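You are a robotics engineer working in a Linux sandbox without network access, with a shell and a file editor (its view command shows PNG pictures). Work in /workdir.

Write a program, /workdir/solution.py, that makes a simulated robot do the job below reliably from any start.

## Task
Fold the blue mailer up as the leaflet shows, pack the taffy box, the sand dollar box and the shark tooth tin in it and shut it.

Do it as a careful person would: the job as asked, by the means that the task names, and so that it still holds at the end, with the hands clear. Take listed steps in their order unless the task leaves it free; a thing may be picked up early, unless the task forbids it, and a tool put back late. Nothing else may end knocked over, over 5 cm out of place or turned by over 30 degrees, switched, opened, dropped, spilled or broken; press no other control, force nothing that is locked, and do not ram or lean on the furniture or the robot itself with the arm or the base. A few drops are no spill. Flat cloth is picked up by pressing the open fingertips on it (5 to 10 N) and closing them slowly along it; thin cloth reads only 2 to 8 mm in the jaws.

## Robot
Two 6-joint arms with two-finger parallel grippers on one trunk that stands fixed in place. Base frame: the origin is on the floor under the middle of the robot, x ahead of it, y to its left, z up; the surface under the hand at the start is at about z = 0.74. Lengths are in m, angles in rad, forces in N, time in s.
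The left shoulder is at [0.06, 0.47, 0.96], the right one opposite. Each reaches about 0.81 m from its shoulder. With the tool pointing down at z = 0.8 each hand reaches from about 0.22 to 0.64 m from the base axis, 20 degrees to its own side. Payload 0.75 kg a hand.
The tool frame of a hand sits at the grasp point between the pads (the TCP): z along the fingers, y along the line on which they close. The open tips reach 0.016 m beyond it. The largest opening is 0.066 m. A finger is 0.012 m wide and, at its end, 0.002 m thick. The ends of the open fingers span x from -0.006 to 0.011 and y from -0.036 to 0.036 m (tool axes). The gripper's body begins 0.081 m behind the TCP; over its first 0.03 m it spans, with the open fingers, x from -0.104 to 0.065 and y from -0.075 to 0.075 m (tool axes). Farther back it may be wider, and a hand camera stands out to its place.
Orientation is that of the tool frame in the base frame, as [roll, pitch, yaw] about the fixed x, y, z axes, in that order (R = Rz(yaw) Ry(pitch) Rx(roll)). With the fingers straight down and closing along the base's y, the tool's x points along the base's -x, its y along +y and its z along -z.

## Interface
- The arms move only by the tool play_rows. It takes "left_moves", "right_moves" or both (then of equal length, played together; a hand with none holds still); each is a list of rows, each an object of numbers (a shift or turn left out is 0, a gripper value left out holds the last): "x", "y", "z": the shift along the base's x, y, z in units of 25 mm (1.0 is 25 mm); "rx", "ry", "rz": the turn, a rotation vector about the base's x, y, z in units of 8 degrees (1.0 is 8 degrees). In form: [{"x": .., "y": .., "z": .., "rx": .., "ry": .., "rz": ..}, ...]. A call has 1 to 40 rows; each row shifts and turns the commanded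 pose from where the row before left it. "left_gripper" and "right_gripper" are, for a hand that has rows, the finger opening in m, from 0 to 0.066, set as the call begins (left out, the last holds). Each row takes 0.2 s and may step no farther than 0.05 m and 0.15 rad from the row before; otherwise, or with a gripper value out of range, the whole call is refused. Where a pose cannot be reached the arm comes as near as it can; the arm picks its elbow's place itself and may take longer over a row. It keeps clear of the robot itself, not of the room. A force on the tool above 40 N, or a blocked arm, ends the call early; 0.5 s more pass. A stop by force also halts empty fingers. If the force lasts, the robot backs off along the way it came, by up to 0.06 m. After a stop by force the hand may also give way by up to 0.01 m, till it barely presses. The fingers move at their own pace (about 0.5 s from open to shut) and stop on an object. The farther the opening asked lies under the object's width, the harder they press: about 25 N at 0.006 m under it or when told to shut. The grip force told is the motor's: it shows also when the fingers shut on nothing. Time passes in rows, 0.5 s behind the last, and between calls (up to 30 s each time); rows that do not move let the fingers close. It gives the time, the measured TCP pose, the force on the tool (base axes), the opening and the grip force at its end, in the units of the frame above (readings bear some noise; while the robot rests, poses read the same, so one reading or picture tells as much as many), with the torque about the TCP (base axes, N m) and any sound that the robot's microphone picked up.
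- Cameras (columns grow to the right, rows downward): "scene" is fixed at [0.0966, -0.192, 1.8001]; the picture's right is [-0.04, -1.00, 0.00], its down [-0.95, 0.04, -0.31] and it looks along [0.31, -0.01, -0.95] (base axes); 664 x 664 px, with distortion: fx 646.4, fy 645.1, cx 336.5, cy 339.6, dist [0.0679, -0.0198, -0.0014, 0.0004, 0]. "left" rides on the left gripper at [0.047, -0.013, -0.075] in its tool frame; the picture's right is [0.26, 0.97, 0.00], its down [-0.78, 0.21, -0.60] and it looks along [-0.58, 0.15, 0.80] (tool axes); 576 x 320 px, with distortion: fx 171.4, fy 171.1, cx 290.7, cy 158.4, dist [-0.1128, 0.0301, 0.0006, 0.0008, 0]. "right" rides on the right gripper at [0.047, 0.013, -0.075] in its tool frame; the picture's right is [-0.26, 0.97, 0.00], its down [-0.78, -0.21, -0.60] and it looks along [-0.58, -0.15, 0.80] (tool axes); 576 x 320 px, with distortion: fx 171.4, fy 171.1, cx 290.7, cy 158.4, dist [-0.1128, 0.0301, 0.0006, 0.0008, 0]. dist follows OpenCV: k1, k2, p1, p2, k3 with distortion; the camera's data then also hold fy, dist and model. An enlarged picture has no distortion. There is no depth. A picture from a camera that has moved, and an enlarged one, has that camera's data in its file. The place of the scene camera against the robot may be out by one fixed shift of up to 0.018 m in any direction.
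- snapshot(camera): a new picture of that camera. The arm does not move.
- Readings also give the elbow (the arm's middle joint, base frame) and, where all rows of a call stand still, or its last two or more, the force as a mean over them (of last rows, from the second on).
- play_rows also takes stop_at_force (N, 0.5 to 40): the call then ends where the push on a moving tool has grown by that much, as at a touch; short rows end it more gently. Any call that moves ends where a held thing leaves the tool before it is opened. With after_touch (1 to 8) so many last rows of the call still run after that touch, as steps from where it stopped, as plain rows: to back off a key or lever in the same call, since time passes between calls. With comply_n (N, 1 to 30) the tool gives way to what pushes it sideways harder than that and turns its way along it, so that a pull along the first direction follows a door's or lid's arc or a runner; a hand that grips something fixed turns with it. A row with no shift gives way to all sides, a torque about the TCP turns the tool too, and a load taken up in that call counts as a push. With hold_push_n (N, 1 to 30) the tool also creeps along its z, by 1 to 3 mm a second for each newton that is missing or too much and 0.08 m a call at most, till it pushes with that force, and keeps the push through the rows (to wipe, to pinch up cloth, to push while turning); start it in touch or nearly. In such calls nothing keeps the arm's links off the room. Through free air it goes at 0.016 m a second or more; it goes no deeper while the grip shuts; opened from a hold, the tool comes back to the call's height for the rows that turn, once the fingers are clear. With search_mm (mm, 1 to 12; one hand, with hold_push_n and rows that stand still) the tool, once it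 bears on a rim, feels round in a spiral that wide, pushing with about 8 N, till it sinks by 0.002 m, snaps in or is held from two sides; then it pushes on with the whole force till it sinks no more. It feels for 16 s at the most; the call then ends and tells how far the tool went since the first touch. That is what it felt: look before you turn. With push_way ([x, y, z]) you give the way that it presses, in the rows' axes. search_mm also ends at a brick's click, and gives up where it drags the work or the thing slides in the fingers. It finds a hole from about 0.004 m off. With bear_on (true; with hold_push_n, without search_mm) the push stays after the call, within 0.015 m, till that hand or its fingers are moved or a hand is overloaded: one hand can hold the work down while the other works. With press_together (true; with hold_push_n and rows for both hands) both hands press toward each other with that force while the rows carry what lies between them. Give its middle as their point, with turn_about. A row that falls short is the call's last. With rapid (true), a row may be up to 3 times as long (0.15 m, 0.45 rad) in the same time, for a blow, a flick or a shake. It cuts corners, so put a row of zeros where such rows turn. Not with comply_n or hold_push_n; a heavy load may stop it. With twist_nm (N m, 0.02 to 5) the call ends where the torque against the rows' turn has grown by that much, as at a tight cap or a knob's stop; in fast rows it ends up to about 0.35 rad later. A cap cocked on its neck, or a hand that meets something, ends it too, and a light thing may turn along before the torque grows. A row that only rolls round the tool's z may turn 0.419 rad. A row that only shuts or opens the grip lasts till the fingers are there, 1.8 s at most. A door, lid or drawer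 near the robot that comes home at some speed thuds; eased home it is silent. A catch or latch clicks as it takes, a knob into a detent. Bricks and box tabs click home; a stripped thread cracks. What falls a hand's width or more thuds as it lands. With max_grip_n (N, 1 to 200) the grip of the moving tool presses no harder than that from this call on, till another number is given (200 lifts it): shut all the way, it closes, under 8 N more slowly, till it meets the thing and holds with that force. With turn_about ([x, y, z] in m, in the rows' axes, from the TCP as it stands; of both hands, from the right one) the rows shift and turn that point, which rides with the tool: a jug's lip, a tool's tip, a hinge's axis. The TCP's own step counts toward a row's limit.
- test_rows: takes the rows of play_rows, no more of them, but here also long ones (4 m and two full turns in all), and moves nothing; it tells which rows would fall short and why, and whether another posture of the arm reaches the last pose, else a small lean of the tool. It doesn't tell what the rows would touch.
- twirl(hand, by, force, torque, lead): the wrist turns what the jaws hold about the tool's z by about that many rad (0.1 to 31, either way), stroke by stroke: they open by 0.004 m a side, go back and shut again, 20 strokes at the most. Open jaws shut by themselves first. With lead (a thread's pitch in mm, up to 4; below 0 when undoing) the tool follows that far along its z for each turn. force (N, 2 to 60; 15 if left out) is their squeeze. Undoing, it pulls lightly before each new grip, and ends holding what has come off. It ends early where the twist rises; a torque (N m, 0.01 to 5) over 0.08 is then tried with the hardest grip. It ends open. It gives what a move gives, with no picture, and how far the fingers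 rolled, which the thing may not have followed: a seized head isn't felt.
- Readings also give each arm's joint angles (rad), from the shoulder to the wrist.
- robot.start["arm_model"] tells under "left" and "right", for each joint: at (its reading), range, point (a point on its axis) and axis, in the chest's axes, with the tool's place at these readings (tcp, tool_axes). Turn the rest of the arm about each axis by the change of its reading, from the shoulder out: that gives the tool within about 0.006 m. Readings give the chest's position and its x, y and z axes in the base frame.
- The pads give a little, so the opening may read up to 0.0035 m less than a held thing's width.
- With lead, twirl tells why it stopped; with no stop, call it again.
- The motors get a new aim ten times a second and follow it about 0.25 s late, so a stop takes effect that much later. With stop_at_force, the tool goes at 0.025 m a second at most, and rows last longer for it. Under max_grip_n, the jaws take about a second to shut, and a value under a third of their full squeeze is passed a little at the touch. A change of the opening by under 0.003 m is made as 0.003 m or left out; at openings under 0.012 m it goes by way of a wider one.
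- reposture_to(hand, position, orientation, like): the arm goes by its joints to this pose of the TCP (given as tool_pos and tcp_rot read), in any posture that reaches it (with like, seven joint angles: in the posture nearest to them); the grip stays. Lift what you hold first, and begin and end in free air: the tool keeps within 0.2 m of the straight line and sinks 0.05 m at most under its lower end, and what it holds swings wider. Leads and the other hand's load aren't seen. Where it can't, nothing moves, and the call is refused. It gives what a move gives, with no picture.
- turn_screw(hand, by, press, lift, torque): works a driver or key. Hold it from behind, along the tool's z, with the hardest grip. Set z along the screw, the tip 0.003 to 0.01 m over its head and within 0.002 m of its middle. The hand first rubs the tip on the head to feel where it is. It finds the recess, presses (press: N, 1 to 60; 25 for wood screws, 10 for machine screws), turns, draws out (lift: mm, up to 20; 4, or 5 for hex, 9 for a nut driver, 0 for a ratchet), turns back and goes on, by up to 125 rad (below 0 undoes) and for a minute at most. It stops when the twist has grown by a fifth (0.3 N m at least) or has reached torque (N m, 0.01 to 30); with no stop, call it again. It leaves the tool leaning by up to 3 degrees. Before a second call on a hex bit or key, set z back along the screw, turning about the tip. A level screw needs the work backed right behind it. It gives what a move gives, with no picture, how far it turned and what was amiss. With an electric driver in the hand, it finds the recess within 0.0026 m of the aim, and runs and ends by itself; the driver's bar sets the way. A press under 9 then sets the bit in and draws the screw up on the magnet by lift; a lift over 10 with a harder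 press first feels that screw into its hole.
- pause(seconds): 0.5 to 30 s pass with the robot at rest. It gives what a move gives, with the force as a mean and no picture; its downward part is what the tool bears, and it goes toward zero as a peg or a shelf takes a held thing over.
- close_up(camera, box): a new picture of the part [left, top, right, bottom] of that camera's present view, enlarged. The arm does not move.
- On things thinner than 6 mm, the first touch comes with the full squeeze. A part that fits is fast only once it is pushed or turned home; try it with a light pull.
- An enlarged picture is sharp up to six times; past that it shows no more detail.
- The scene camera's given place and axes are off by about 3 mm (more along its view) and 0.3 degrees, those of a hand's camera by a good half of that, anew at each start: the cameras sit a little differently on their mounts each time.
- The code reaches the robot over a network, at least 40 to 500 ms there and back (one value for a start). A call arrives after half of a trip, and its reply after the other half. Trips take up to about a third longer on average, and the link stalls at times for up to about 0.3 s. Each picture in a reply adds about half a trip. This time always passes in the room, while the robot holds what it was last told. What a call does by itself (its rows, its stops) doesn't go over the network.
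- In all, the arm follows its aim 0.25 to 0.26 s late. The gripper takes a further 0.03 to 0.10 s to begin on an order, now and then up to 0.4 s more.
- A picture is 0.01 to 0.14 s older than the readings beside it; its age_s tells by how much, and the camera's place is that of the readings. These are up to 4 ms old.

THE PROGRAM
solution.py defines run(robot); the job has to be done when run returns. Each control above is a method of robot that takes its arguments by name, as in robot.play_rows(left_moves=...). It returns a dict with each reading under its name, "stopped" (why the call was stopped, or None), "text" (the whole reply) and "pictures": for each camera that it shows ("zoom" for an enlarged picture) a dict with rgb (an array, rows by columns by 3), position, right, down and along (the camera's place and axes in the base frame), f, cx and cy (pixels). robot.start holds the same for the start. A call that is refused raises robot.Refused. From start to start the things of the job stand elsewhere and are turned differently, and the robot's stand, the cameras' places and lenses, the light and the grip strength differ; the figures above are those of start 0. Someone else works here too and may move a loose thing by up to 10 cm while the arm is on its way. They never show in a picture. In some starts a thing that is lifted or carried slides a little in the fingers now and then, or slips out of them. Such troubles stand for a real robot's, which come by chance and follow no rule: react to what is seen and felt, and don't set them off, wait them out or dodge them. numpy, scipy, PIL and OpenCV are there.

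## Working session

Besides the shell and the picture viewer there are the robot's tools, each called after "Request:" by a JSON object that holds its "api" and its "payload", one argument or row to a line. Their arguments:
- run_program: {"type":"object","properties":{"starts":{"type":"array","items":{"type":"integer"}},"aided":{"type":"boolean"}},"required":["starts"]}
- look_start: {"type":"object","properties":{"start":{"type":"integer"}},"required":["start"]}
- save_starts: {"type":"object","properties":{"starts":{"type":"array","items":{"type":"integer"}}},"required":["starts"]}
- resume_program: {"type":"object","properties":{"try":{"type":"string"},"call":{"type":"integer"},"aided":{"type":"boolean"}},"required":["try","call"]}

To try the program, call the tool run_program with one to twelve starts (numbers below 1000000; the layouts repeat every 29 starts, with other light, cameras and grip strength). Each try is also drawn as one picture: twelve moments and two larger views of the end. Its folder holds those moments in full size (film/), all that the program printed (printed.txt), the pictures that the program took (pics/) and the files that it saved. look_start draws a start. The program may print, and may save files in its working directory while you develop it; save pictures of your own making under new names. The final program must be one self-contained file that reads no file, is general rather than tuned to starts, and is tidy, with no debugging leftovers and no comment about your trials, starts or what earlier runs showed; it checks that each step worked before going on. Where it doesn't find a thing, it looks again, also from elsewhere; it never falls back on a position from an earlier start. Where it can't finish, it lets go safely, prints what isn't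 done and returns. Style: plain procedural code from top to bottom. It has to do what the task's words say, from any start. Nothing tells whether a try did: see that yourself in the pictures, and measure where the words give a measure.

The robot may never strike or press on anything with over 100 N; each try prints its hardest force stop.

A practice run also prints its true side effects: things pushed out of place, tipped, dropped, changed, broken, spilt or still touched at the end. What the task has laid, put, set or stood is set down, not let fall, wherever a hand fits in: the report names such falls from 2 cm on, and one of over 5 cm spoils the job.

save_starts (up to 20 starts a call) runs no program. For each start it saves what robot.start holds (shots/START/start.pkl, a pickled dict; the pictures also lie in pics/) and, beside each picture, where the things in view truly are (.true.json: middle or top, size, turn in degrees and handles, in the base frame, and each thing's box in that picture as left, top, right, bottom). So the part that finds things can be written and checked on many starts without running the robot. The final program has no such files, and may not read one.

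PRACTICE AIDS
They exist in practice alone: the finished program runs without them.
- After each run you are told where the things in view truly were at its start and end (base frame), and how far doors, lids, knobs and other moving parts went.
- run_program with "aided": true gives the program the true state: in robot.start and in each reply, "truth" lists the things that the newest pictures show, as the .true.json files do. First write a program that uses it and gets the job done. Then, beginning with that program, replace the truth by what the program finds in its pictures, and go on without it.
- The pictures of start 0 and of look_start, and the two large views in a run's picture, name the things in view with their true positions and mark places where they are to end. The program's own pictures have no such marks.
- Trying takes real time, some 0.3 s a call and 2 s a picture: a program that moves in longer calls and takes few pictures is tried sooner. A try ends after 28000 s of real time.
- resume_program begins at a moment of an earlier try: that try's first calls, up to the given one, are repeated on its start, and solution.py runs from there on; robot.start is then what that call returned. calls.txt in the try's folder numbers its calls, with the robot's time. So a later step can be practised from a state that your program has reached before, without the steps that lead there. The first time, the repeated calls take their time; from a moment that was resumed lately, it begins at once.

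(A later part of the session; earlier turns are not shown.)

```bash
cd /workdir && cat core.py act.py
```

```text
import cv2
import numpy as np
from scipy.ndimage import map_coordinates
from scipy.optimize import least_squares
from scipy.spatial.transform import Rotation

S = {}
SIDE = {"left": 1, "right": -1}
OTHER = {"left": "right", "right": "left"}
DOWN = np.diag([-1.0, 1.0, -1.0])
UPPER, BEND = np.hypot(0.0596, 0.3), np.arctan2(0.0596, 0.3)
LINKS = np.array([[0, 0, 0], [0.0596, 0, 0.3], [0, 0, 0.2], [0, 0, 0.1], [0, 0, 0.105], [0, 0, 0.095]])
Q_LOW = np.array([-3.05, -1.81, 0.035, -3.05, -1.83, -3.05])
Q_HIGH = np.array([3.05, 1.22, 3.10, 3.05, 2.19, 3.05])


STIFFNESS = np.array([90.0, 265, 227, 40, 80, 30])
NO_PUSH = np.zeros(3)


def rot(v):
    return cv2.Rodrigues(np.array(v, float))[0]


def rotvec(R):
    return Rotation.from_matrix(R).as_rotvec()


def about(axis, degrees):
    return rot(np.eye(3)["xyz".index(axis)] * np.radians(degrees))


def unit(v):
    return np.array(v, float) / np.linalg.norm(v)


def aim(z, x):
    """Tool axes with the fingers along z and the camera's side toward x."""
    z = unit(z)
    x = unit(np.array(x, float) - z * np.dot(x, z))
    return np.array([x, np.cross(z, x), z]).T


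def shoulder(hand):
    return np.array([0.06, 0.47 * SIDE[hand], 0.96])


def links(hand, q):
    """Places of the joints and of the TCP, and the tool's axes."""
    points, R = [shoulder(hand)], np.eye(3)
    for axis, angle, link in zip((2, 1, 1, 2, 1, 2), q, LINKS):
        R = R @ rot(np.eye(3)[axis] * angle)
        points.append(points[-1] + R @ link)
    return np.array(points), R


def forward(hand, q):
    points, R = links(hand, q)
    return points[-1], R


def inverse(hand, p, R, near=None):
    wrist = p - 0.2 * R[:, 2] - shoulder(hand)
    d = min(np.linalg.norm(wrist), UPPER + 0.2999)
    q1 = np.arctan2(wrist[1], wrist[0])
    lean = np.arctan2(np.hypot(wrist[0], wrist[1]), wrist[2])
    q2 = lean - np.arccos((UPPER ** 2 + d * d - 0.09) / (2 * UPPER * d)) - BEND
    q3 = lean + np.arccos((0.09 + d * d - UPPER ** 2) / (0.6 * d)) - q2
    M = (rot([0, 0, q1]) @ rot([0, q2 + q3, 0])).T @ R
    q = np.array([q1, q2, q3, np.arctan2(M[1, 2], M[0, 2]), np.arccos(np.clip(M[2, 2], -1, 1)),
                  np.arctan2(M[2, 1], -M[2, 0])])
    if near is None:
        return q
    both = [q, q + [0, 0, 0, np.pi, -2 * q[4], np.pi]]
    for c in both:
        c[[3, 5]] = near[[3, 5]] + (c[[3, 5]] - near[[3, 5]] + np.pi) % (2 * np.pi) - np.pi
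    return min(both, key=lambda c: np.abs(c - near).sum())


def true_pose(hand, q, error=None):
    """Where the tool truly is at these joint readings; error: joint offsets, base shift and turn."""
    e = S["error"][hand] if error is None else error
    p, R = forward(hand, q + e[:6])
    Q = rot(e[9:12])
    return shoulder(hand) + e[6:9] + Q @ (p - shoulder(hand)), Q @ R


def joints_for(hand, p, R, near=None):
    e = S["error"][hand]
    Q = rot(e[9:12]).T
    return inverse(hand, shoulder(hand) + Q @ (p - shoulder(hand) - e[6:9]), Q @ R, near) - e[:6]


def read_pose(hand):
    reply = S["reply"]
    return np.array(reply[hand + "_tool_pos"]), Rotation.from_euler("xyz", reply[hand + "_tcp_rot"]).as_matrix()


def read_joints(hand):
    q = np.array(S["reply"][hand + "_joint angles"])[[0, 1, 3, 4, 5, 6]]
    q[[0, 3, 5]] *= -SIDE[hand]
    return inverse(hand, *read_pose(hand), near=q)


def where(hand):
    return true_pose(hand, read_joints(hand))


def lag(hand, q, way):
    """How far the joints rest from their command: sag, and friction against the way they last moved."""
    points = links(hand, q)[0]
    reach = np.linalg.norm(points[4, :2] - points[0, :2])
    load = 0.45 + 1.45 * reach
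    sag = np.array([0, 0.94 * load, 0.38, 0, 0, 0])
    friction = np.array([0.10, 0.70 * load, 0.42, 0.18, 0.22, 0.16])
    return np.radians(sag - friction * way)


def give(hand, q, push):
    """How far the soft joints have to be commanded beyond q for the fingertips to push with that force."""
    points, R = links(hand, q)
    across = [-np.sin(q[0]), np.cos(q[0]), 0]
    forearm = unit(points[4] - points[3])
    axes = np.array([[0, 0, 1], across, across, forearm, R @ [np.sin(q[5]), np.cos(q[5]), 0], R[:, 2]])
    return np.cross(axes, points[-1] + 0.016 * R[:, 2] - points[:-1]) @ push / STIFFNESS


def between(a, b, t):
    """A way point is a place, axes and, if given, the force that the fingertips exert there."""
    a, b = (*a, NO_PUSH), (*b, NO_PUSH)
    return a[0] + t * (b[0] - a[0]), rot(t * rotvec(b[1] @ a[1].T)) @ a[1], a[2] + t * (b[2] - a[2])


def rows_for(paths, step, turn):
    """Rows that take the hands' true poses through their way points, and the state after each row."""
    rows = {hand: [] for hand in paths}
    states = {hand: [] for hand in paths}
    now = {hand: S["arm"][hand] for hand in paths}
    for i in range(max(len(path) for path in paths.values())):
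        ends = {hand: (now[hand]["goal"], path[min(i, len(path) - 1)]) for hand, path in paths.items()}
        n = max(max(np.linalg.norm(b[0] - a[0]) / step, np.linalg.norm(rotvec(b[1] @ a[1].T)) / turn)
                for a, b in ends.values())
        n = max(1, int(np.ceil(n - 1e-6)))
        for k in range(1, n + 1):
            for hand, (a, b) in ends.items():
                old, goal = now[hand], between(a, b, k / n)
                q = joints_for(hand, *goal[:2], near=old["q"])
                q = q + give(hand, q, goal[2])
                ahead = q - old["trail"]
                way = np.clip(old["way"] + 0.75 * ahead / np.radians(0.12), -1, 1)
                command = forward(hand, q - lag(hand, q, way))
                shift, spin = command[0] - old["command"][0], rotvec(command[1] @ old["command"][1].T)
                over = max(1, np.linalg.norm(shift) / 0.0495, np.linalg.norm(spin) / 0.148)
                shift, spin = shift / over, spin / over
                command = (old["command"][0] + shift, rot(spin) @ old["command"][1])
                now[hand] = {"goal": goal, "q": q, "trail": q - 0.25 * ahead, "way": way, "command": command}
                states[hand].append(now[hand])
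                values = np.r_[shift / 0.025, np.degrees(spin) / 8]
                rows[hand].append(dict(zip(("x", "y", "z", "rx", "ry", "rz"), map(float, values))))
    return rows, states


def order(control, **args):
    S["reply"] = getattr(S["robot"], control)(**args)
    S["heard"] += [line for line in S["reply"]["text"].splitlines() if line.startswith("heard")]
    return S["reply"]


def move(paths, step=0.03, turn=0.11, grip=None, **options):
    """Play way points (true poses in the base frame); returns why the call was stopped, or None."""
    rows, states = rows_for(paths, step, turn)
    count = len(next(iter(rows.values())))
    for first in range(0, count, 40):
        args = {hand + "_moves": rows[hand][first:first + 40] for hand in paths}
        args.update({hand + "_gripper": float(width) for hand, width in (grip or {}).items()})
        order("play_rows", **args, **options)
        trouble = S["reply"]["stopped"] or next((key for key in S["reply"] if "out of reach" in key), None)
        if trouble:
            for hand in paths:
                rest_here(hand, read_pose(hand))
            S["adrift"] = set(SIDE)
            return trouble
        for hand in paths:
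            state = states[hand][first:first + 40][-1]
            S["arm"][hand] = dict(state, trail=state["q"])
    return None


def rest_here(hand, command):
    q = read_joints(hand)
    S["arm"][hand] = {"goal": where(hand), "q": q, "trail": q, "way": np.zeros(6), "command": command}


def trim(*hands):
    """In free air: let the next move start from where the joints have come to rest."""
    for hand in hands:
        S["arm"][hand] = dict(S["arm"][hand], trail=read_joints(hand))


def swing(hand, p, R):
    """Go by the joints, which also makes the commanded pose known."""
    q = joints_for(hand, p, R)
    p, R = forward(hand, q)
    like = q * [-SIDE[hand], 1, 1, -SIDE[hand], 1, -SIDE[hand]]
    order("reposture_to", hand=hand, position=p.tolist(), like=np.insert(like, 2, 0).tolist(),
          orientation=Rotation.from_matrix(R).as_euler("xyz").tolist())
    rest_here(hand, read_pose(hand) if S["reply"]["stopped"] else (p, R))
    S["adrift"].discard(hand)


def project(camera, points):
    d = np.asarray(points, float) - camera["position"]
    z = np.maximum(d @ camera["along"], 1e-3)
    x, y = d @ camera["right"] / z, d @ camera["down"] / z
    if "dist" in camera:
        k1, k2, p1, p2, _ = camera["dist"]
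        r2 = x * x + y * y
        k = 1 + k1 * r2 + k2 * r2 * r2
        x, y = x * k + 2 * p1 * x * y + p2 * (r2 + 2 * x * x), y * k + p1 * (r2 + 2 * y * y) + 2 * p2 * x * y
    return np.stack([camera["f"] * x + camera["cx"], camera.get("fy", camera["f"]) * y + camera["cy"]], -1)


def mount(hand):
    """Nominal place and axes of a hand's camera in its tool frame."""
    s = SIDE[hand]
    axes = np.array([[0.2560 * s, 0.9667, 0], [-0.7762, 0.2055 * s, -0.5960], [-0.5761, 0.1528 * s, 0.8030]]).T
    return np.array([0.047, -0.0128 * s, -0.0758]), Rotation.from_matrix(axes).as_matrix()


def hand_picture(hand):
    picture = dict(S["robot"].snapshot(camera=hand)["pictures"][hand])
    place, axes = mount(hand)
    R = Rotation.from_matrix(np.array([picture["right"], picture["down"], picture["along"]]).T @ axes.T).as_matrix()
    picture["q"] = inverse(hand, picture["position"] - R @ place, R, near=S["arm"][hand]["q"])
    picture["hand"] = hand
    return picture


def hand_camera(picture, error=None):
    """The picture's camera data, corrected by the arm's calibration."""
    hand = picture["hand"]
    e = S["error"][hand] if error is None else error
    p, R = true_pose(hand, picture["q"], e)
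    place, axes = mount(hand)
    axes = R @ rot(e[15:18]) @ axes
    return dict(picture, position=p + R @ (place + e[12:15]), right=axes[:, 0], down=axes[:, 1], along=axes[:, 2])


def begin(robot):
    S.update(robot=robot, reply=robot.start, error={hand: np.zeros(18) for hand in SIDE}, arm={}, adrift=set(SIDE),
             scene=robot.start["pictures"]["scene"], heard=[])
    for hand in SIDE:
        rest_here(hand, read_pose(hand))



TABLE = 0.74
UP = np.array([0, 0, 1.0])
OPEN = 0.066
SHUT_TIP = (3, 0, 15)


def at(point, R, tip=SHUT_TIP, push=(0, 0, 0)):
    """Way point with the tool's point tip at a point of the mailer's frame (both mm); R and push in its axes."""
    centre, M = S["box"]
    return centre + M @ (np.array(point, float) - R @ tip) / 1000, M @ R, M @ np.array(push, float)


def local(p):
    return S["box"][1].T @ (p - S["box"][0]) * 1000


def tip_at(hand, tip=SHUT_TIP):
    p, R = where(hand)
    return local(p + R @ tip / 1000)


def heading(azimuth, elevation):
    a, e = np.radians([azimuth, elevation])
    return np.array([np.cos(a) * np.cos(e), np.sin(a) * np.cos(e), -np.sin(e)])


def chisel(azimuth, elevation, side):
    """Fingers one behind the other; the camera is on their left (side 1) or right (side -1)."""
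    return aim(heading(azimuth, elevation), side * heading(azimuth + 90, 0))


def rear_tip(side, width):
    return 3, -side * (500 * width + 0.5), 15


def glide(goals, grip=None):
    """Go through free air, by the joints, without sinking under the straight line."""
    for hand in S["adrift"] & set(goals):
        swing(hand, *raised(where(hand), 0.03))
    paths = {}
    spans = {hand: (S["arm"][hand]["q"], joints_for(hand, *goal[:2])) for hand, goal in goals.items()}
    n = 2 + int(max(np.abs(b - a).max() for a, b in spans.values()) / 0.11)
    for hand, (a, b) in spans.items():
        poses = [true_pose(hand, a + (b - a) * t) for t in np.linspace(0, 1, n + 1)]
        line = np.linspace(poses[0][0][2], poses[-1][0][2], n + 1)
        paths[hand] = [(p + UP * max(0, z - p[2]), R) for (p, R), z in zip(poses, line)][1:]
    return move(paths, step=0.045, turn=0.14, grip=grip)


def raised(pose, height):
    return pose[0] + UP * height, pose[1]


def rise(hand, height=0.07, back=0.0):
    p, R = where(hand)
    if len(S["arm"][hand]["goal"]) > 2 and np.any(S["arm"][hand]["goal"][2]):
        move({hand: [(p + UP * 0.002, R)]})
    trim(hand)
    move({hand: [(p + UP * height - R[:, 2] * back, R)]})


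def hold(hand, point, R, force, height=0.07):
    """Press on the mailer with the shut fingers."""
    pose = at(point, R)
    glide({hand: raised(pose, height)}, grip={hand: 0})
    move({hand: [raised(pose, 0.008)]})
    trim(hand)
    move({hand: [pose] + [at(point, R, push=-UP * force * k) for k in (0.15, 0.4, 0.7, 1)]}, step=0.004)


def arc(hinge, out, radius, degrees):
    a = np.radians(degrees)
    return np.array([*hinge, 1.5]) + radius * (np.cos(a) * np.array([*out, 0]) + np.sin(a) * UP)


def wait(seconds):
    order("pause", seconds=seconds)


def on_flap(hinge, out, degrees, radius, R, tip=SHUT_TIP, force=0, inward=0, gap=1.5):
    """Way point with the fingertip pushing on the outer face of a flap that stands at that angle."""
    a, o = np.radians(degrees), np.array([*out, 0.0])
    along, across = np.cos(a) * o + np.sin(a) * UP, np.cos(a) * UP - np.sin(a) * o
    return at(arc(hinge, out, radius, degrees) - gap * across, R, tip, force * across - inward * along)


def shortfall(hand):
    """How far the fingertips rest from their way point, and the further push that would bring them there."""
    p, R = S["arm"][hand]["goal"][:2]
    now, Q = where(hand)
    miss = p + 0.015 * R[:, 2] - now - 0.015 * Q[:, 2]
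    q = read_joints(hand)
    soft = [forward(hand, q + give(hand, q, f)) for f in (NO_PUSH, *np.eye(3))]
    soft = np.array([p + 0.015 * R[:, 2] for p, R in soft])
    return miss, np.linalg.solve((soft[1:] - soft[0]).T + 0.0004 * np.eye(3), miss)


def jaws(hand, width, force=200):
    return order("play_rows", **{hand + "_moves": [{}], hand + "_gripper": width}, max_grip_n=force)[hand + "_grip_width"]
```

```bash
cd /workdir && cat fold.py lid.py items.py
```

```text
def pry(hand, hinge, out, radius, side, force, lift, degrees, bow=0):
    """Raise a flat flap by the friction of a fingertip on its edge, till its crease keeps some of the bend."""
    o = np.array([*out, 0.0])
    R, tip = chisel(np.degrees(np.arctan2(-o[1], -o[0])), 80, side), rear_tip(side, OPEN)
    edge = np.array([*hinge, 0]) + radius * o
    glide({hand: at(edge + 6 * o + 50 * UP, R, tip)}, grip={hand: OPEN})
    move({hand: [at(edge + 6 * o + 7 * UP, R, tip)]})
    trim(hand)
    move({hand: [at(edge + 5 * o, R, tip, -k * UP) for k in (1, 4, 1.5)]
          + [at(edge, R, tip, -2 * UP - 7 * k * o) for k in (0.3, 0.7, 1)]}, step=0.004)
    move({hand: [on_flap(hinge, out, degrees * t, radius - bow * t * t, R, tip, min(1, 0.3 + 2 * t) * lift,
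                         min(force, 8 + 16 * t)) for t in (0, 0.12, 0.25, 0.4, 0.55, 0.7, 0.85, 1)]}, step=0.012)
    show('pried', hand, tip)
    wait(1.5)
    top = tip_at(hand, tip)
    move({hand: [at(top, R, tip), at(top + 15 * o, R, tip), at(edge + 14 * o + 25 * UP, R, tip)]})
    show('let go', hand, tip)


def slip_under(hand, hinge, out, radius, side, depth):
    """Bring the rear fingertip under the raised edge of a flap."""
    o = np.array([*out, 0.0])
    R, tip = chisel(np.degrees(np.arctan2(-o[1], -o[0])), 45, side), rear_tip(side, 0.036)
    edge = np.array([*hinge, 2.5]) + radius * o
    move({hand: [at(edge + 14 * o + 18 * UP, R, tip), at(edge + 9 * o + 4 * UP, R, tip)]}, grip={hand: 0.036})
    trim(hand)
    move({hand: [at(edge + 5 * o, R, tip), at(edge - 4 * o, R, tip), at(edge - depth * o + UP, R, tip, -2 * o)]}, step=0.004)
    show('under', hand, tip)
    return tip


def fold_front(front, back):
    s = SIDE[front]
    hinge, out = (22 * s, -51.5), (0, -1)
    hold(back, (22 * s, 32, 3), chisel(-90, 50, s), 17)
    look()
    pry(front, hinge, out, 58, -s, 13, 4.5, 35)
    tip = slip_under(front, hinge, out, 58, -s, 8)
    R = chisel(90, 50, -s)
    move({front: [on_flap(hinge, out, b, 51, R, tip, 4, np.interp(b, (0, 60, 100, 130), (5, 0, 0, 1.2)),
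                          np.interp(b, (0, 50), (5, 1.5))) for b in range(15, 140, 10)]
          + [on_flap(hinge, out, 143, 51, R, tip, 8, 2), on_flap(hinge, out, 146, 51, R, tip, 11, 3)]}, step=0.012)
    show('over', front, tip)
    wait(9)
    show('held', front, tip)
    move({front: [on_flap(hinge, out, b, 51, R, tip) for b in (125, 105, 85, 65)] + [at((22 * s, -95, 75), R, tip)]}, step=0.02)
    show('back', front, tip)
    rise(back, 0.1, 0.05)
    rise(front)


def fold_back(front, back):
    s = SIDE[front]
    hinge, out = (0, 51.5), (0, 1)
    hold(front, (0, -15, 3), chisel(90, 82, -s), 17, 0.09)
    move({front: [at((0, -15, 3), chisel(90, e, -s), push=-17 * UP) for e in (74, 66, 58, 50)]})
    show('leant', front)
    look()
    pry(back, hinge, out, 208.8, s, 9, 1.25, 27, 3)
    tip = slip_under(back, hinge, out, 208.8, s, 12)
    lean = lambda elevation: chisel(-90, elevation, s)
    move({back: [on_flap(hinge, out, b, r, lean(e), tip, 1.8, 2) for b, r, e in
                 ((5, 193, 45), (12, 185, 40), (20, 180, 38), (35, 180, 38), (50, 180, 48), (65, 180, 60), (78, 180, 64))]})
    show('up', back, tip)
    wait(1)
    move({back: [on_flap(hinge, out, b, r, lean(e), tip) for b, r, e in ((60, 185, 55), (46, 195, 46), (44, 235, 44))]})
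    show('off', back, tip)
    move({back: [at((0, 270, 70), lean(28))]}, grip={back: 0})
    move({back: [at((0, 170, 50), lean(25))]})
    move({back: [on_flap(hinge, out, b, r, lean(25), force=f) for b, r, f in
                 ((42, 125, 2), (55, 115, 3), (68, 100, 3), (76, 54, 5), (92, 52, 7))]}, step=0.02)
    show('up', back)
    move({back: [on_flap(hinge, out, b, 52, lean(e), force=f, inward=f / 8) for b, e, f in
                 ((105, 27, 7), (118, 30, 10), (130, 35, 12), (140, 40, 15), (146, 42, 16))]}, step=0.012)
    show('over', back)
    wait(8)
    show('held', back)
    move({back: [on_flap(hinge, out, b, 50, lean(27), force=f) for b, f in ((130, 6), (110, 2), (90, 0), (70, 0))]
          + [at((0, 170, 45), lean(25)), at((0, 250, 60), lean(25))]}, step=0.02)
    show('back', back)
    move({front: [at((0, -15, 3), chisel(90, e, -s), push=-8 * UP) for e in (60, 70, 82)]})
    show('upright', front)
    rise(front, 0.09)
    look()


def carry(hand, goal, side):
    """Take the mailer by its front wall and slide it to a pose."""
    wall = S['tang']['F']
    R, point = chisel(90, min(wall, 84), side), arc((-30 * side, -51.5), (0, -1), 32, wall)
    glide({hand: raised(at(point, R), 0.06)}, grip={hand: 0.04})
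    move({hand: [raised(at(point, R), 0.01)]})
    trim(hand)
    move({hand: [at(point, R)]})
    jaws(hand, 0, 12)
    show('gripped',hand)
    centre, M = S["box"]
    spin, path = rotvec(goal[1] @ M.T), []
    for t in np.linspace(0, 1, 9):
        S["box"] = centre + t * (goal[0] - centre), rot(t * spin) @ M
        path.append(raised(at(point, R), 0.001))
    move({hand: path + [at(point, R)]}, step=0.02, turn=0.09)
    show('carried',hand)
    jaws(hand, 0.04)
    move({hand: [raised(at(point, R), 0.11)]})


def on_ear(s, end, wall, degrees, R, force, height=14):
    a = np.radians(degrees)
    along, across = np.array([s * np.cos(a), 0, np.sin(a)]), np.array([-s * np.sin(a), 0, np.cos(a)])
    Q = about("x", end * wall)
    point = np.array([0, end * 51.5, 1.5]) + Q @ (np.array([s * 84.8, end * height, 0]) + 36 * along - 2.5 * across)
    return at(point, R, push=force * Q @ across)


def fold_ears(hand):
    s = -SIDE[hand]
    azimuth = 90 + 90 * s
    glide({hand: at((170 * s, 0, 90), chisel(azimuth, 45, s))}, grip={hand: 0})
    hold(OTHER[hand], (35 * s, -3, 3), about("x", 6) @ chisel(azimuth + 180, 62, s), 17, 0.08)
    for end in (-1, 1):
        lean = lambda b: about("x", 14 - 3 * end) @ chisel(azimuth - s * end * np.interp(b, (60, 150), (0, 15)), 46, s)
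        move({hand: [at((160 * s, 0, 35), lean(0)), at((160 * s, end * 95, 22), lean(0)), on_ear(s, end, 80, -58, lean(0), 0)]})
        trim(hand)
        move({hand: [on_ear(s, end, 80, b, lean(b), np.interp(b, (-5, 15), (0, 2.5)), np.interp(b, (55, 95, 146), (12, 19, 10)))
                     for b in (-30, -5, 15, 35, 55, 75, 95, 115, 132, 146)]}, step=0.012)
        show('ear', hand)
        wait(2)
        move({hand: [on_ear(s, end, 80, b, lean(b), 0, 10) for b in (130, 105, 80, 60)]}, step=0.02)
        show('back', hand)
    move({hand: [at((160 * s, 20, 70), lean(0))]})


def on_inner(s, roll, radius, R, tip, force, v=0):
    top, a = np.radians(min(roll, 90)), np.radians(roll)
    along, across = np.array([-s * np.sin(a), 0, np.cos(a)]), np.array([-s * np.cos(a), 0, -np.sin(a)])
    hinge = np.array([s * (88.3 - 6.8 * np.sin(top)), v, 59.5 + 6.8 * np.cos(top)])
    return at(hinge + radius * along - 2 * across, R, tip, force * across)


def right_walls(hand):
    """Push the front and the back wall upright again, while the other hand holds the mailer."""
    s = -SIDE[hand]
    R = about("x", 15) @ chisel(90 + 90 * s, 44, s)
    move({hand: [at((145 * s, -60, 40), R), at((110 * s, -88, 32), R), at((72 * s, -85, 30), R)]})
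    move({hand: [at((72 * s, -66, 30), R), at((72 * s, -58, 30), R, push=(0, 2, 0))]}, step=0.008)
    show('front', hand)
    Q = about("x", 8) @ chisel(90 + 100 * s, 35, s)
    move({hand: [at((74 * s, -75, 30), R), at((140 * s, -75, 45), R), at((160 * s, 30, 100), Q), at((155 * s, 135, 110), Q),
                 at((104 * s, 135, 110), Q)]})
    move({hand: [at((104 * s, 64, 110), Q)]}, step=0.015)
    show('back', hand)
    move({hand: [at((104 * s, 105, 110), Q), at((165 * s, 105, 110), Q), at((180 * s, 20, 90), Q)]})
    show('done', hand)


def fold_side(hand, height):
    s, other = -SIDE[hand], OTHER[hand]
    lean = lambda elevation: about("x", np.interp(elevation, (45, 66), (0, 16))) @ chisel(90 + 90 * s, elevation, s)
    hold(other, (-12 * s, -5, 3), about("x", 6) @ chisel(270 + 90 * s, 66, s), 17, height)
    look()
    hinge, out = (88.3 * s, -22), (s, 0)
    pry(hand, (146.3 * s, -22), out, 62.5, s, 9, 2.9, 44, 0.5)
    tip = slip_under(hand, hinge, out, 120.5, s, 12)
    move({hand: [on_flap(hinge, out, b, r, lean(e), tip, 2) for b, r, e in
                 ((8, 106, 45), (20, 102, 42), (35, 100, 40), (50, 100, 40), (65, 100, 45), (80, 100, 50), (98, 100, 55))]}, step=0.02)
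    show('up', hand, tip)
    move({hand: [on_flap(hinge, out, b, r, lean(e), tip) for b, r, e in ((80, 106, 50), (60, 108, 45), (45, 112, 42), (38, 140, 42))]})
    tip = rear_tip(-s, 0.048)
    move({hand: [at((205 * s, 0, 70), lean(50), tip), at((170 * s, 0, 62), lean(50), tip)]}, grip={hand: 0.048})
    trim(hand)
    move({hand: [on_flap((88.3 * s, 0), out, b, r, lean(50), tip, 2) for b, r in ((45, 90), (60, 84), (75, 80), (85, 80))]})
    show('o85', hand, tip); ckpt('O'+hand[0])
    for roll, r, e in ((30, 15, 50), (55, 15, 55), (80, 15, 60), (102, 16, 66)):
        move({hand: [on_inner(s, roll, r, lean(e), tip, 7)]}, step=0.015); show('roll%d'%roll, hand, tip)
    rise(other, 0.05, 0.1)
    for roll, r, e, f in ((108, 26, 78, 5), (114, 38, 90, 4), (122, 43, 90, 3), (130, 48, 90, 3)):
        move({hand: [on_inner(s, roll, r, lean(e), tip, f)]}, step=0.015); show('roll%d'%roll, hand, tip)
    ckpt('R'+hand[0])
    move({hand: [at((u * s, 0, w), lean(90), push=-2 * UP) for u, w in ((70, 27), (76, 25), (82, 22), (85, 20), (85, 18), (85, 18))]},
         grip={hand: 0}, max_grip_n=24)
    show('pinch', hand)
    seat_tab(hand, lean(90))


def seat_tab(hand, R):
    """Squeeze the rolled wall, then draw the eased fingers down it till the tab clicks into its slot."""
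    s = -SIDE[hand]
    S["heard"].clear()
    for _ in range(3):
        jaws(hand, 0); fine('hard', hand, hand[0])
        move({hand: [at((85 * s, 0, 17), R, push=-k * UP) for k in (6, 12, 17)]}, step=0.005); fine('push', hand, hand[0])
        move({hand: [at((85 * s, 0, 16), R, push=-17 * UP)] * 8}, grip={hand: 0.0052}); fine('eased', hand, hand[0])
        move({hand: [at((85 * s, 0, 14), R)]})
        jaws(hand, 0.024); fine('open', hand, hand[0])
        if any("click" in line for line in S["heard"]):
            break
        move({hand: [at((85 * s, 0, 17), R)]})
    move({hand: [at((85 * s, 0, 100), R)]}, grip={hand: 0.04})
    show('off', hand)


LID_HINGE = np.array([0, 52.5, 59.5])


def spoke(degrees):
    """Direction in the mailer's frame, counted from backward over upward to forward."""
    return np.array([0, np.cos(np.radians(degrees)), np.sin(np.radians(degrees))])


def hold_floor(hand):
    s = SIDE[hand]
    hold(hand, (20 * s, -8, 3), about("x", 8) @ chisel(90 - 90 * s, 70, s), 17, 0.085)


def crease_tuck(hand, lid):
    s = -SIDE[hand]

    def pose(u, lid, tuck, force=0):
        point = LID_HINGE + 99.6 * spoke(lid) + 22 * spoke(lid + tuck) + [u * s, 0, 0]
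        return at(point, aim((-s, 0, 0), spoke(lid + tuck)), push=-force * spoke(lid + 90))

    glide({hand: pose(150, lid, 0)}, grip={hand: 0.05})
    move({hand: [pose(80, lid, 0)]})
    trim(hand)
    move({hand: [pose(59, lid, 0)]}, step=0.01)
    jaws(hand, 0); show('pinched', hand)
    move({hand: [pose(59, lid + min(b / 4, 4), b, min(b / 8, 2)) for b in range(0, 121, 10)]}); show('rolled', hand)
    wait(2)
    move({hand: [pose(59, lid + 2, b) for b in range(110, 59, -10)]}); show('back', hand)
    jaws(hand, 0.02)
    move({hand: [pose(130, lid + 2, 60)]}); show('off', hand)


def fold_wing(hand, lid):
    s = -SIDE[hand]
    u = np.array([s, 0, 0])

    def pose(wing, force, tilt, d=33):
        w, normal = np.radians(wing), spoke(lid + tilt + 90)
        along, across = np.cos(w) * u + np.sin(w) * normal, np.cos(w) * normal - np.sin(w) * u
        R = about("x", 10) @ chisel(90 + 90 * s + s * np.interp(wing, (0, 90, 165), (15, 0, -20)), 28, s)
        point = LID_HINGE + 77 * u + 39 * spoke(lid + tilt) + d * along - (2 + 4 * abs(np.cos(w))) * across
        return at(point, R, push=force * across)

    glide({hand: pose(-20, 0, -10, 100)}, grip={hand: 0})
    move({hand: [pose(-25, 0, 0, 40)]})
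    trim(hand)
    for a in ((0, 1, 0), (18, 5, 10), (40, 5, 9), (65, 5, 6), (90, 5, 1), (110, 5, -5), (130, 5, -12), (150, 6, -18), (160, 5, -20)):
        move({hand: [pose(*a)]}, step=0.012); show('wing%d'%a[0], hand)
    wait(3); show('held', hand)
    move({hand: [pose(*a) for a in ((145, 3, -15), (120, 1, -8), (95, 0, -3), (70, 0, 0), (50, 0, 0, 70))]}, step=0.02); show('off', hand)


def hold_wall(hand):
    """Press on a side wall with one fingertip; the other lies against its outer face."""
    s = -SIDE[hand]
    R, tip = about("x", 8) @ chisel(90 + 90 * s, 45, s), (3, s * 4.5, 15.5)
    pose = lambda u, w, force=0: at((u * s, 0, w), R, tip, (-0.08 * force * s, 0, -force))
    glide({hand: pose(110, 110)}, grip={hand: 0.009})
    move({hand: [pose(98, 66)]})
    trim(hand)
    move({hand: [pose(90, 64), pose(82, 64)] + [pose(82, 61, force) for force in (0, 3, 7, 12, 18)]}, step=0.004)
    show('holding', hand, tip)


def on_tuck(lid, tuck, radius, R, tip, gap, force=0, drag=0):
    along, across = spoke(lid + tuck), spoke(lid + tuck + 90)
    return at(LID_HINGE + 99.6 * spoke(lid) + radius * along - gap * across, R, tip, force * across - drag * along)


def lower_lid(hand, lid):
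    """Shut the lid with its tuck flap outside: the wings go in and the lid's crease takes a set."""
    s = -SIDE[hand]
    lean = lambda b: about("x", np.interp(b, (60, 150), (-25, 5))) @ chisel(90 + 90 * s, np.interp(b, (60, 150), (32, 72)), s)
    pose = lambda b, force: at(LID_HINGE + np.interp(b, (60, 130), (92, 85)) * spoke(b)
                               - np.interp(b, (60, 130), (12, 3)) * spoke(b + 90), lean(b), push=force * spoke(b + 90))
    p, R, _ = pose(lid - 10, 0)
    glide({hand: (p - 0.1 * R[:, 2], R)}, grip={hand: 0})
    move({hand: [(p, R)]})
    for part in ((lid, 80, 95), (105, 112, 120), (130, 145), (160, 175)):
        move({hand: [pose(b, 3) for b in part]}, step=0.015); show('lid%d'%part[-1], hand)
    wait(5)
    move({hand: [pose(b, 0) for b in (160, 145, 130, 115, 100)]}, step=0.02); show('up', hand)
    rise(hand, 0.03, 0.1)


def tuck_in(hand, lid, tuck):
    """The lower finger bends the tuck flap in behind the front wall; the upper one then presses the lid home."""
    s = SIDE[hand]
    R, tip, upper = chisel(90 - 12 * s, 68, -s), rear_tip(-s, 0.057), rear_tip(s, 0.057)
    pose = lambda lid, tuck, *push: on_tuck(lid, tuck, 37, R, tip, 2, *push)
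    glide({hand: pose(lid - 16, tuck)}, grip={hand: 0.057})
    move({hand: [pose(lid - 6, tuck)]})
    trim(hand)
    for a in ((lid + 2, tuck, 0.5), (135, 76, 3, 1), (138, 90, 5, 1), (141, 103, 6.5), (143, 116, 7.5), (150, 116, 7, -1), (157, 114, 6, -2)):
        move({hand: [pose(*a)]}, step=0.012); show('tuck%d/%d'%a[:2], hand, tip)
    for v, w, force in ((-2, 82, 3), (-12, 80, 4), (-20, 72, 5), (-22, 64, 6), (-22, 59, 7)):
        move({hand: [at((0, v, w), R, upper, -force * UP)]}, step=0.008); show('lid%d'%w, hand, upper)
    wait(6); show('held', hand, upper)
    rise(hand, 0.08); show('off', hand)


ITEMS = {"taffy box": (0.110, 0.045), "sand dollar box": (0.052, 0.052), "shark tooth tin": (0.053, 0.053)}


def strain(hand, p, R):
    """How ill a pose suits the arm; over 1 it is out of bounds."""
    q = inverse(hand, p, R)
    wrist = p - 0.2 * R[:, 2]
    return max(np.linalg.norm(wrist - shoulder(hand)) / 0.588, abs(q[3]) / 2.2, abs(q[5]) / 2.85, q[4] / 2.1,
               1.2 - q[4], 0.22 / max(np.linalg.norm(wrist[:2] - shoulder(hand)[:2]), 0.01))


def grasps(name, place, yaw):
    """Tool axes that can take an item, with the more upright first."""
    found = []
    for turn in {"taffy box": (0, 180), "sand dollar box": (0, 90, 180, 270)}.get(name, range(0, 360, 15)):
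        for tilt in range(-30, 51, 5):
            for roll in (0, -10, 10):
                R = about("z", yaw + turn) @ about("y", -tilt) @ about("x", roll) @ DOWN
                for hand in SIDE:
                    if max(strain(hand, np.r_[place, z], R) for z in (0.757, 0.81)) < 1:
                        cost = abs(tilt) + 2.5 * abs(roll) + 4 * abs(inverse(hand, np.r_[place, 0.76], R)[5])
                        found.append((cost - 200 * SIDE[hand] * place[1], hand, R))
    return sorted(found, key=lambda g: g[0])


def pick(hand, place, R):
    p = np.r_[place, TABLE + 0.005] - R @ [0.003, 0, 0.015]
    glide({hand: (p + 0.07 * UP, R)}, grip={hand: OPEN})
    move({hand: [(p + 0.022 * UP, R)]})
    trim(hand)
    move({hand: [(p, R)]}, step=0.008)
    move({hand: [(p, R)] * 6}, grip={hand: 0}, max_grip_n=8)
    show('gripped', hand)
    move({hand: [(p + 0.035 * UP, R)]}, step=0.012)


def put(hand, place, R, height=TABLE):
    p = np.r_[place, height + 0.005] - R @ [0.003, 0, 0.015]
    move({hand: [(p + 0.035 * UP, R)]})
    move({hand: [(p + 0.01 * UP, R)]})
    trim(hand)
    move({hand: [(p, R, -UP)]}, step=0.004)
    show('put', hand)
    move({hand: [(p, R)] * 2}, grip={hand: OPEN}, max_grip_n=200)
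    move({hand: [(p + 0.07 * UP, R)]})


def drag(points, goal):
    """Press on two flat spots of the mailer and slide it to a pose."""
    centre, M = S["box"]
    spin = rotvec(goal[1] @ M.T)
    paths = {}
    for hand, point in points.items():
        R = aim(heading(-70 * SIDE[hand], 65), -UP)
        track = np.array([centre + t * (goal[0] - centre) + rot(t * spin) @ M @ np.array([*point, 3]) / 1000
                          for t in np.linspace(0, 1, 9)]) - R @ (8, 0, 15) / 1000
        ways = np.gradient(track, axis=0)
        paths[hand] = [(p, R, 2 * way / max(np.linalg.norm(way), 0.001) - 3 * UP) for p, way in zip(track, ways)]
    glide({hand: raised(path[0], 0.06) for hand, path in paths.items()}, grip={hand: 0 for hand in paths})
    move({hand: [raised(path[0], 0.008)] for hand, path in paths.items()})
    trim(*paths)
    move({hand: [path[0][:2], (*path[0][:2], -3 * UP)] for hand, path in paths.items()})
    slip = {hand: (where(hand)[0] - path[0][0]) * [1, 1, 0] for hand, path in paths.items()}
    move({hand: [(p + slip[hand], R, push) for p, R, push in path] for hand, path in paths.items()}, step=0.012)
    for _ in range(3):
        miss = {hand: (path[-1][0] + slip[hand] - where(hand)[0]) * [1, 1, 0] for hand, path in paths.items()}
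        log('  miss',[(m*1e3).round(1) for m in miss.values()],boxoff(S['reply']))
        if max(map(np.linalg.norm, miss.values())) < 0.004:
            break
        now = {hand: S["arm"][hand]["goal"] for hand in paths}
        move({hand: [(p + miss[hand], R, push)] for hand, (p, R, push) in now.items()}, step=0.006)
    move({hand: [raised(where(hand), 0.003), raised(where(hand), 0.06)] for hand in paths})
```

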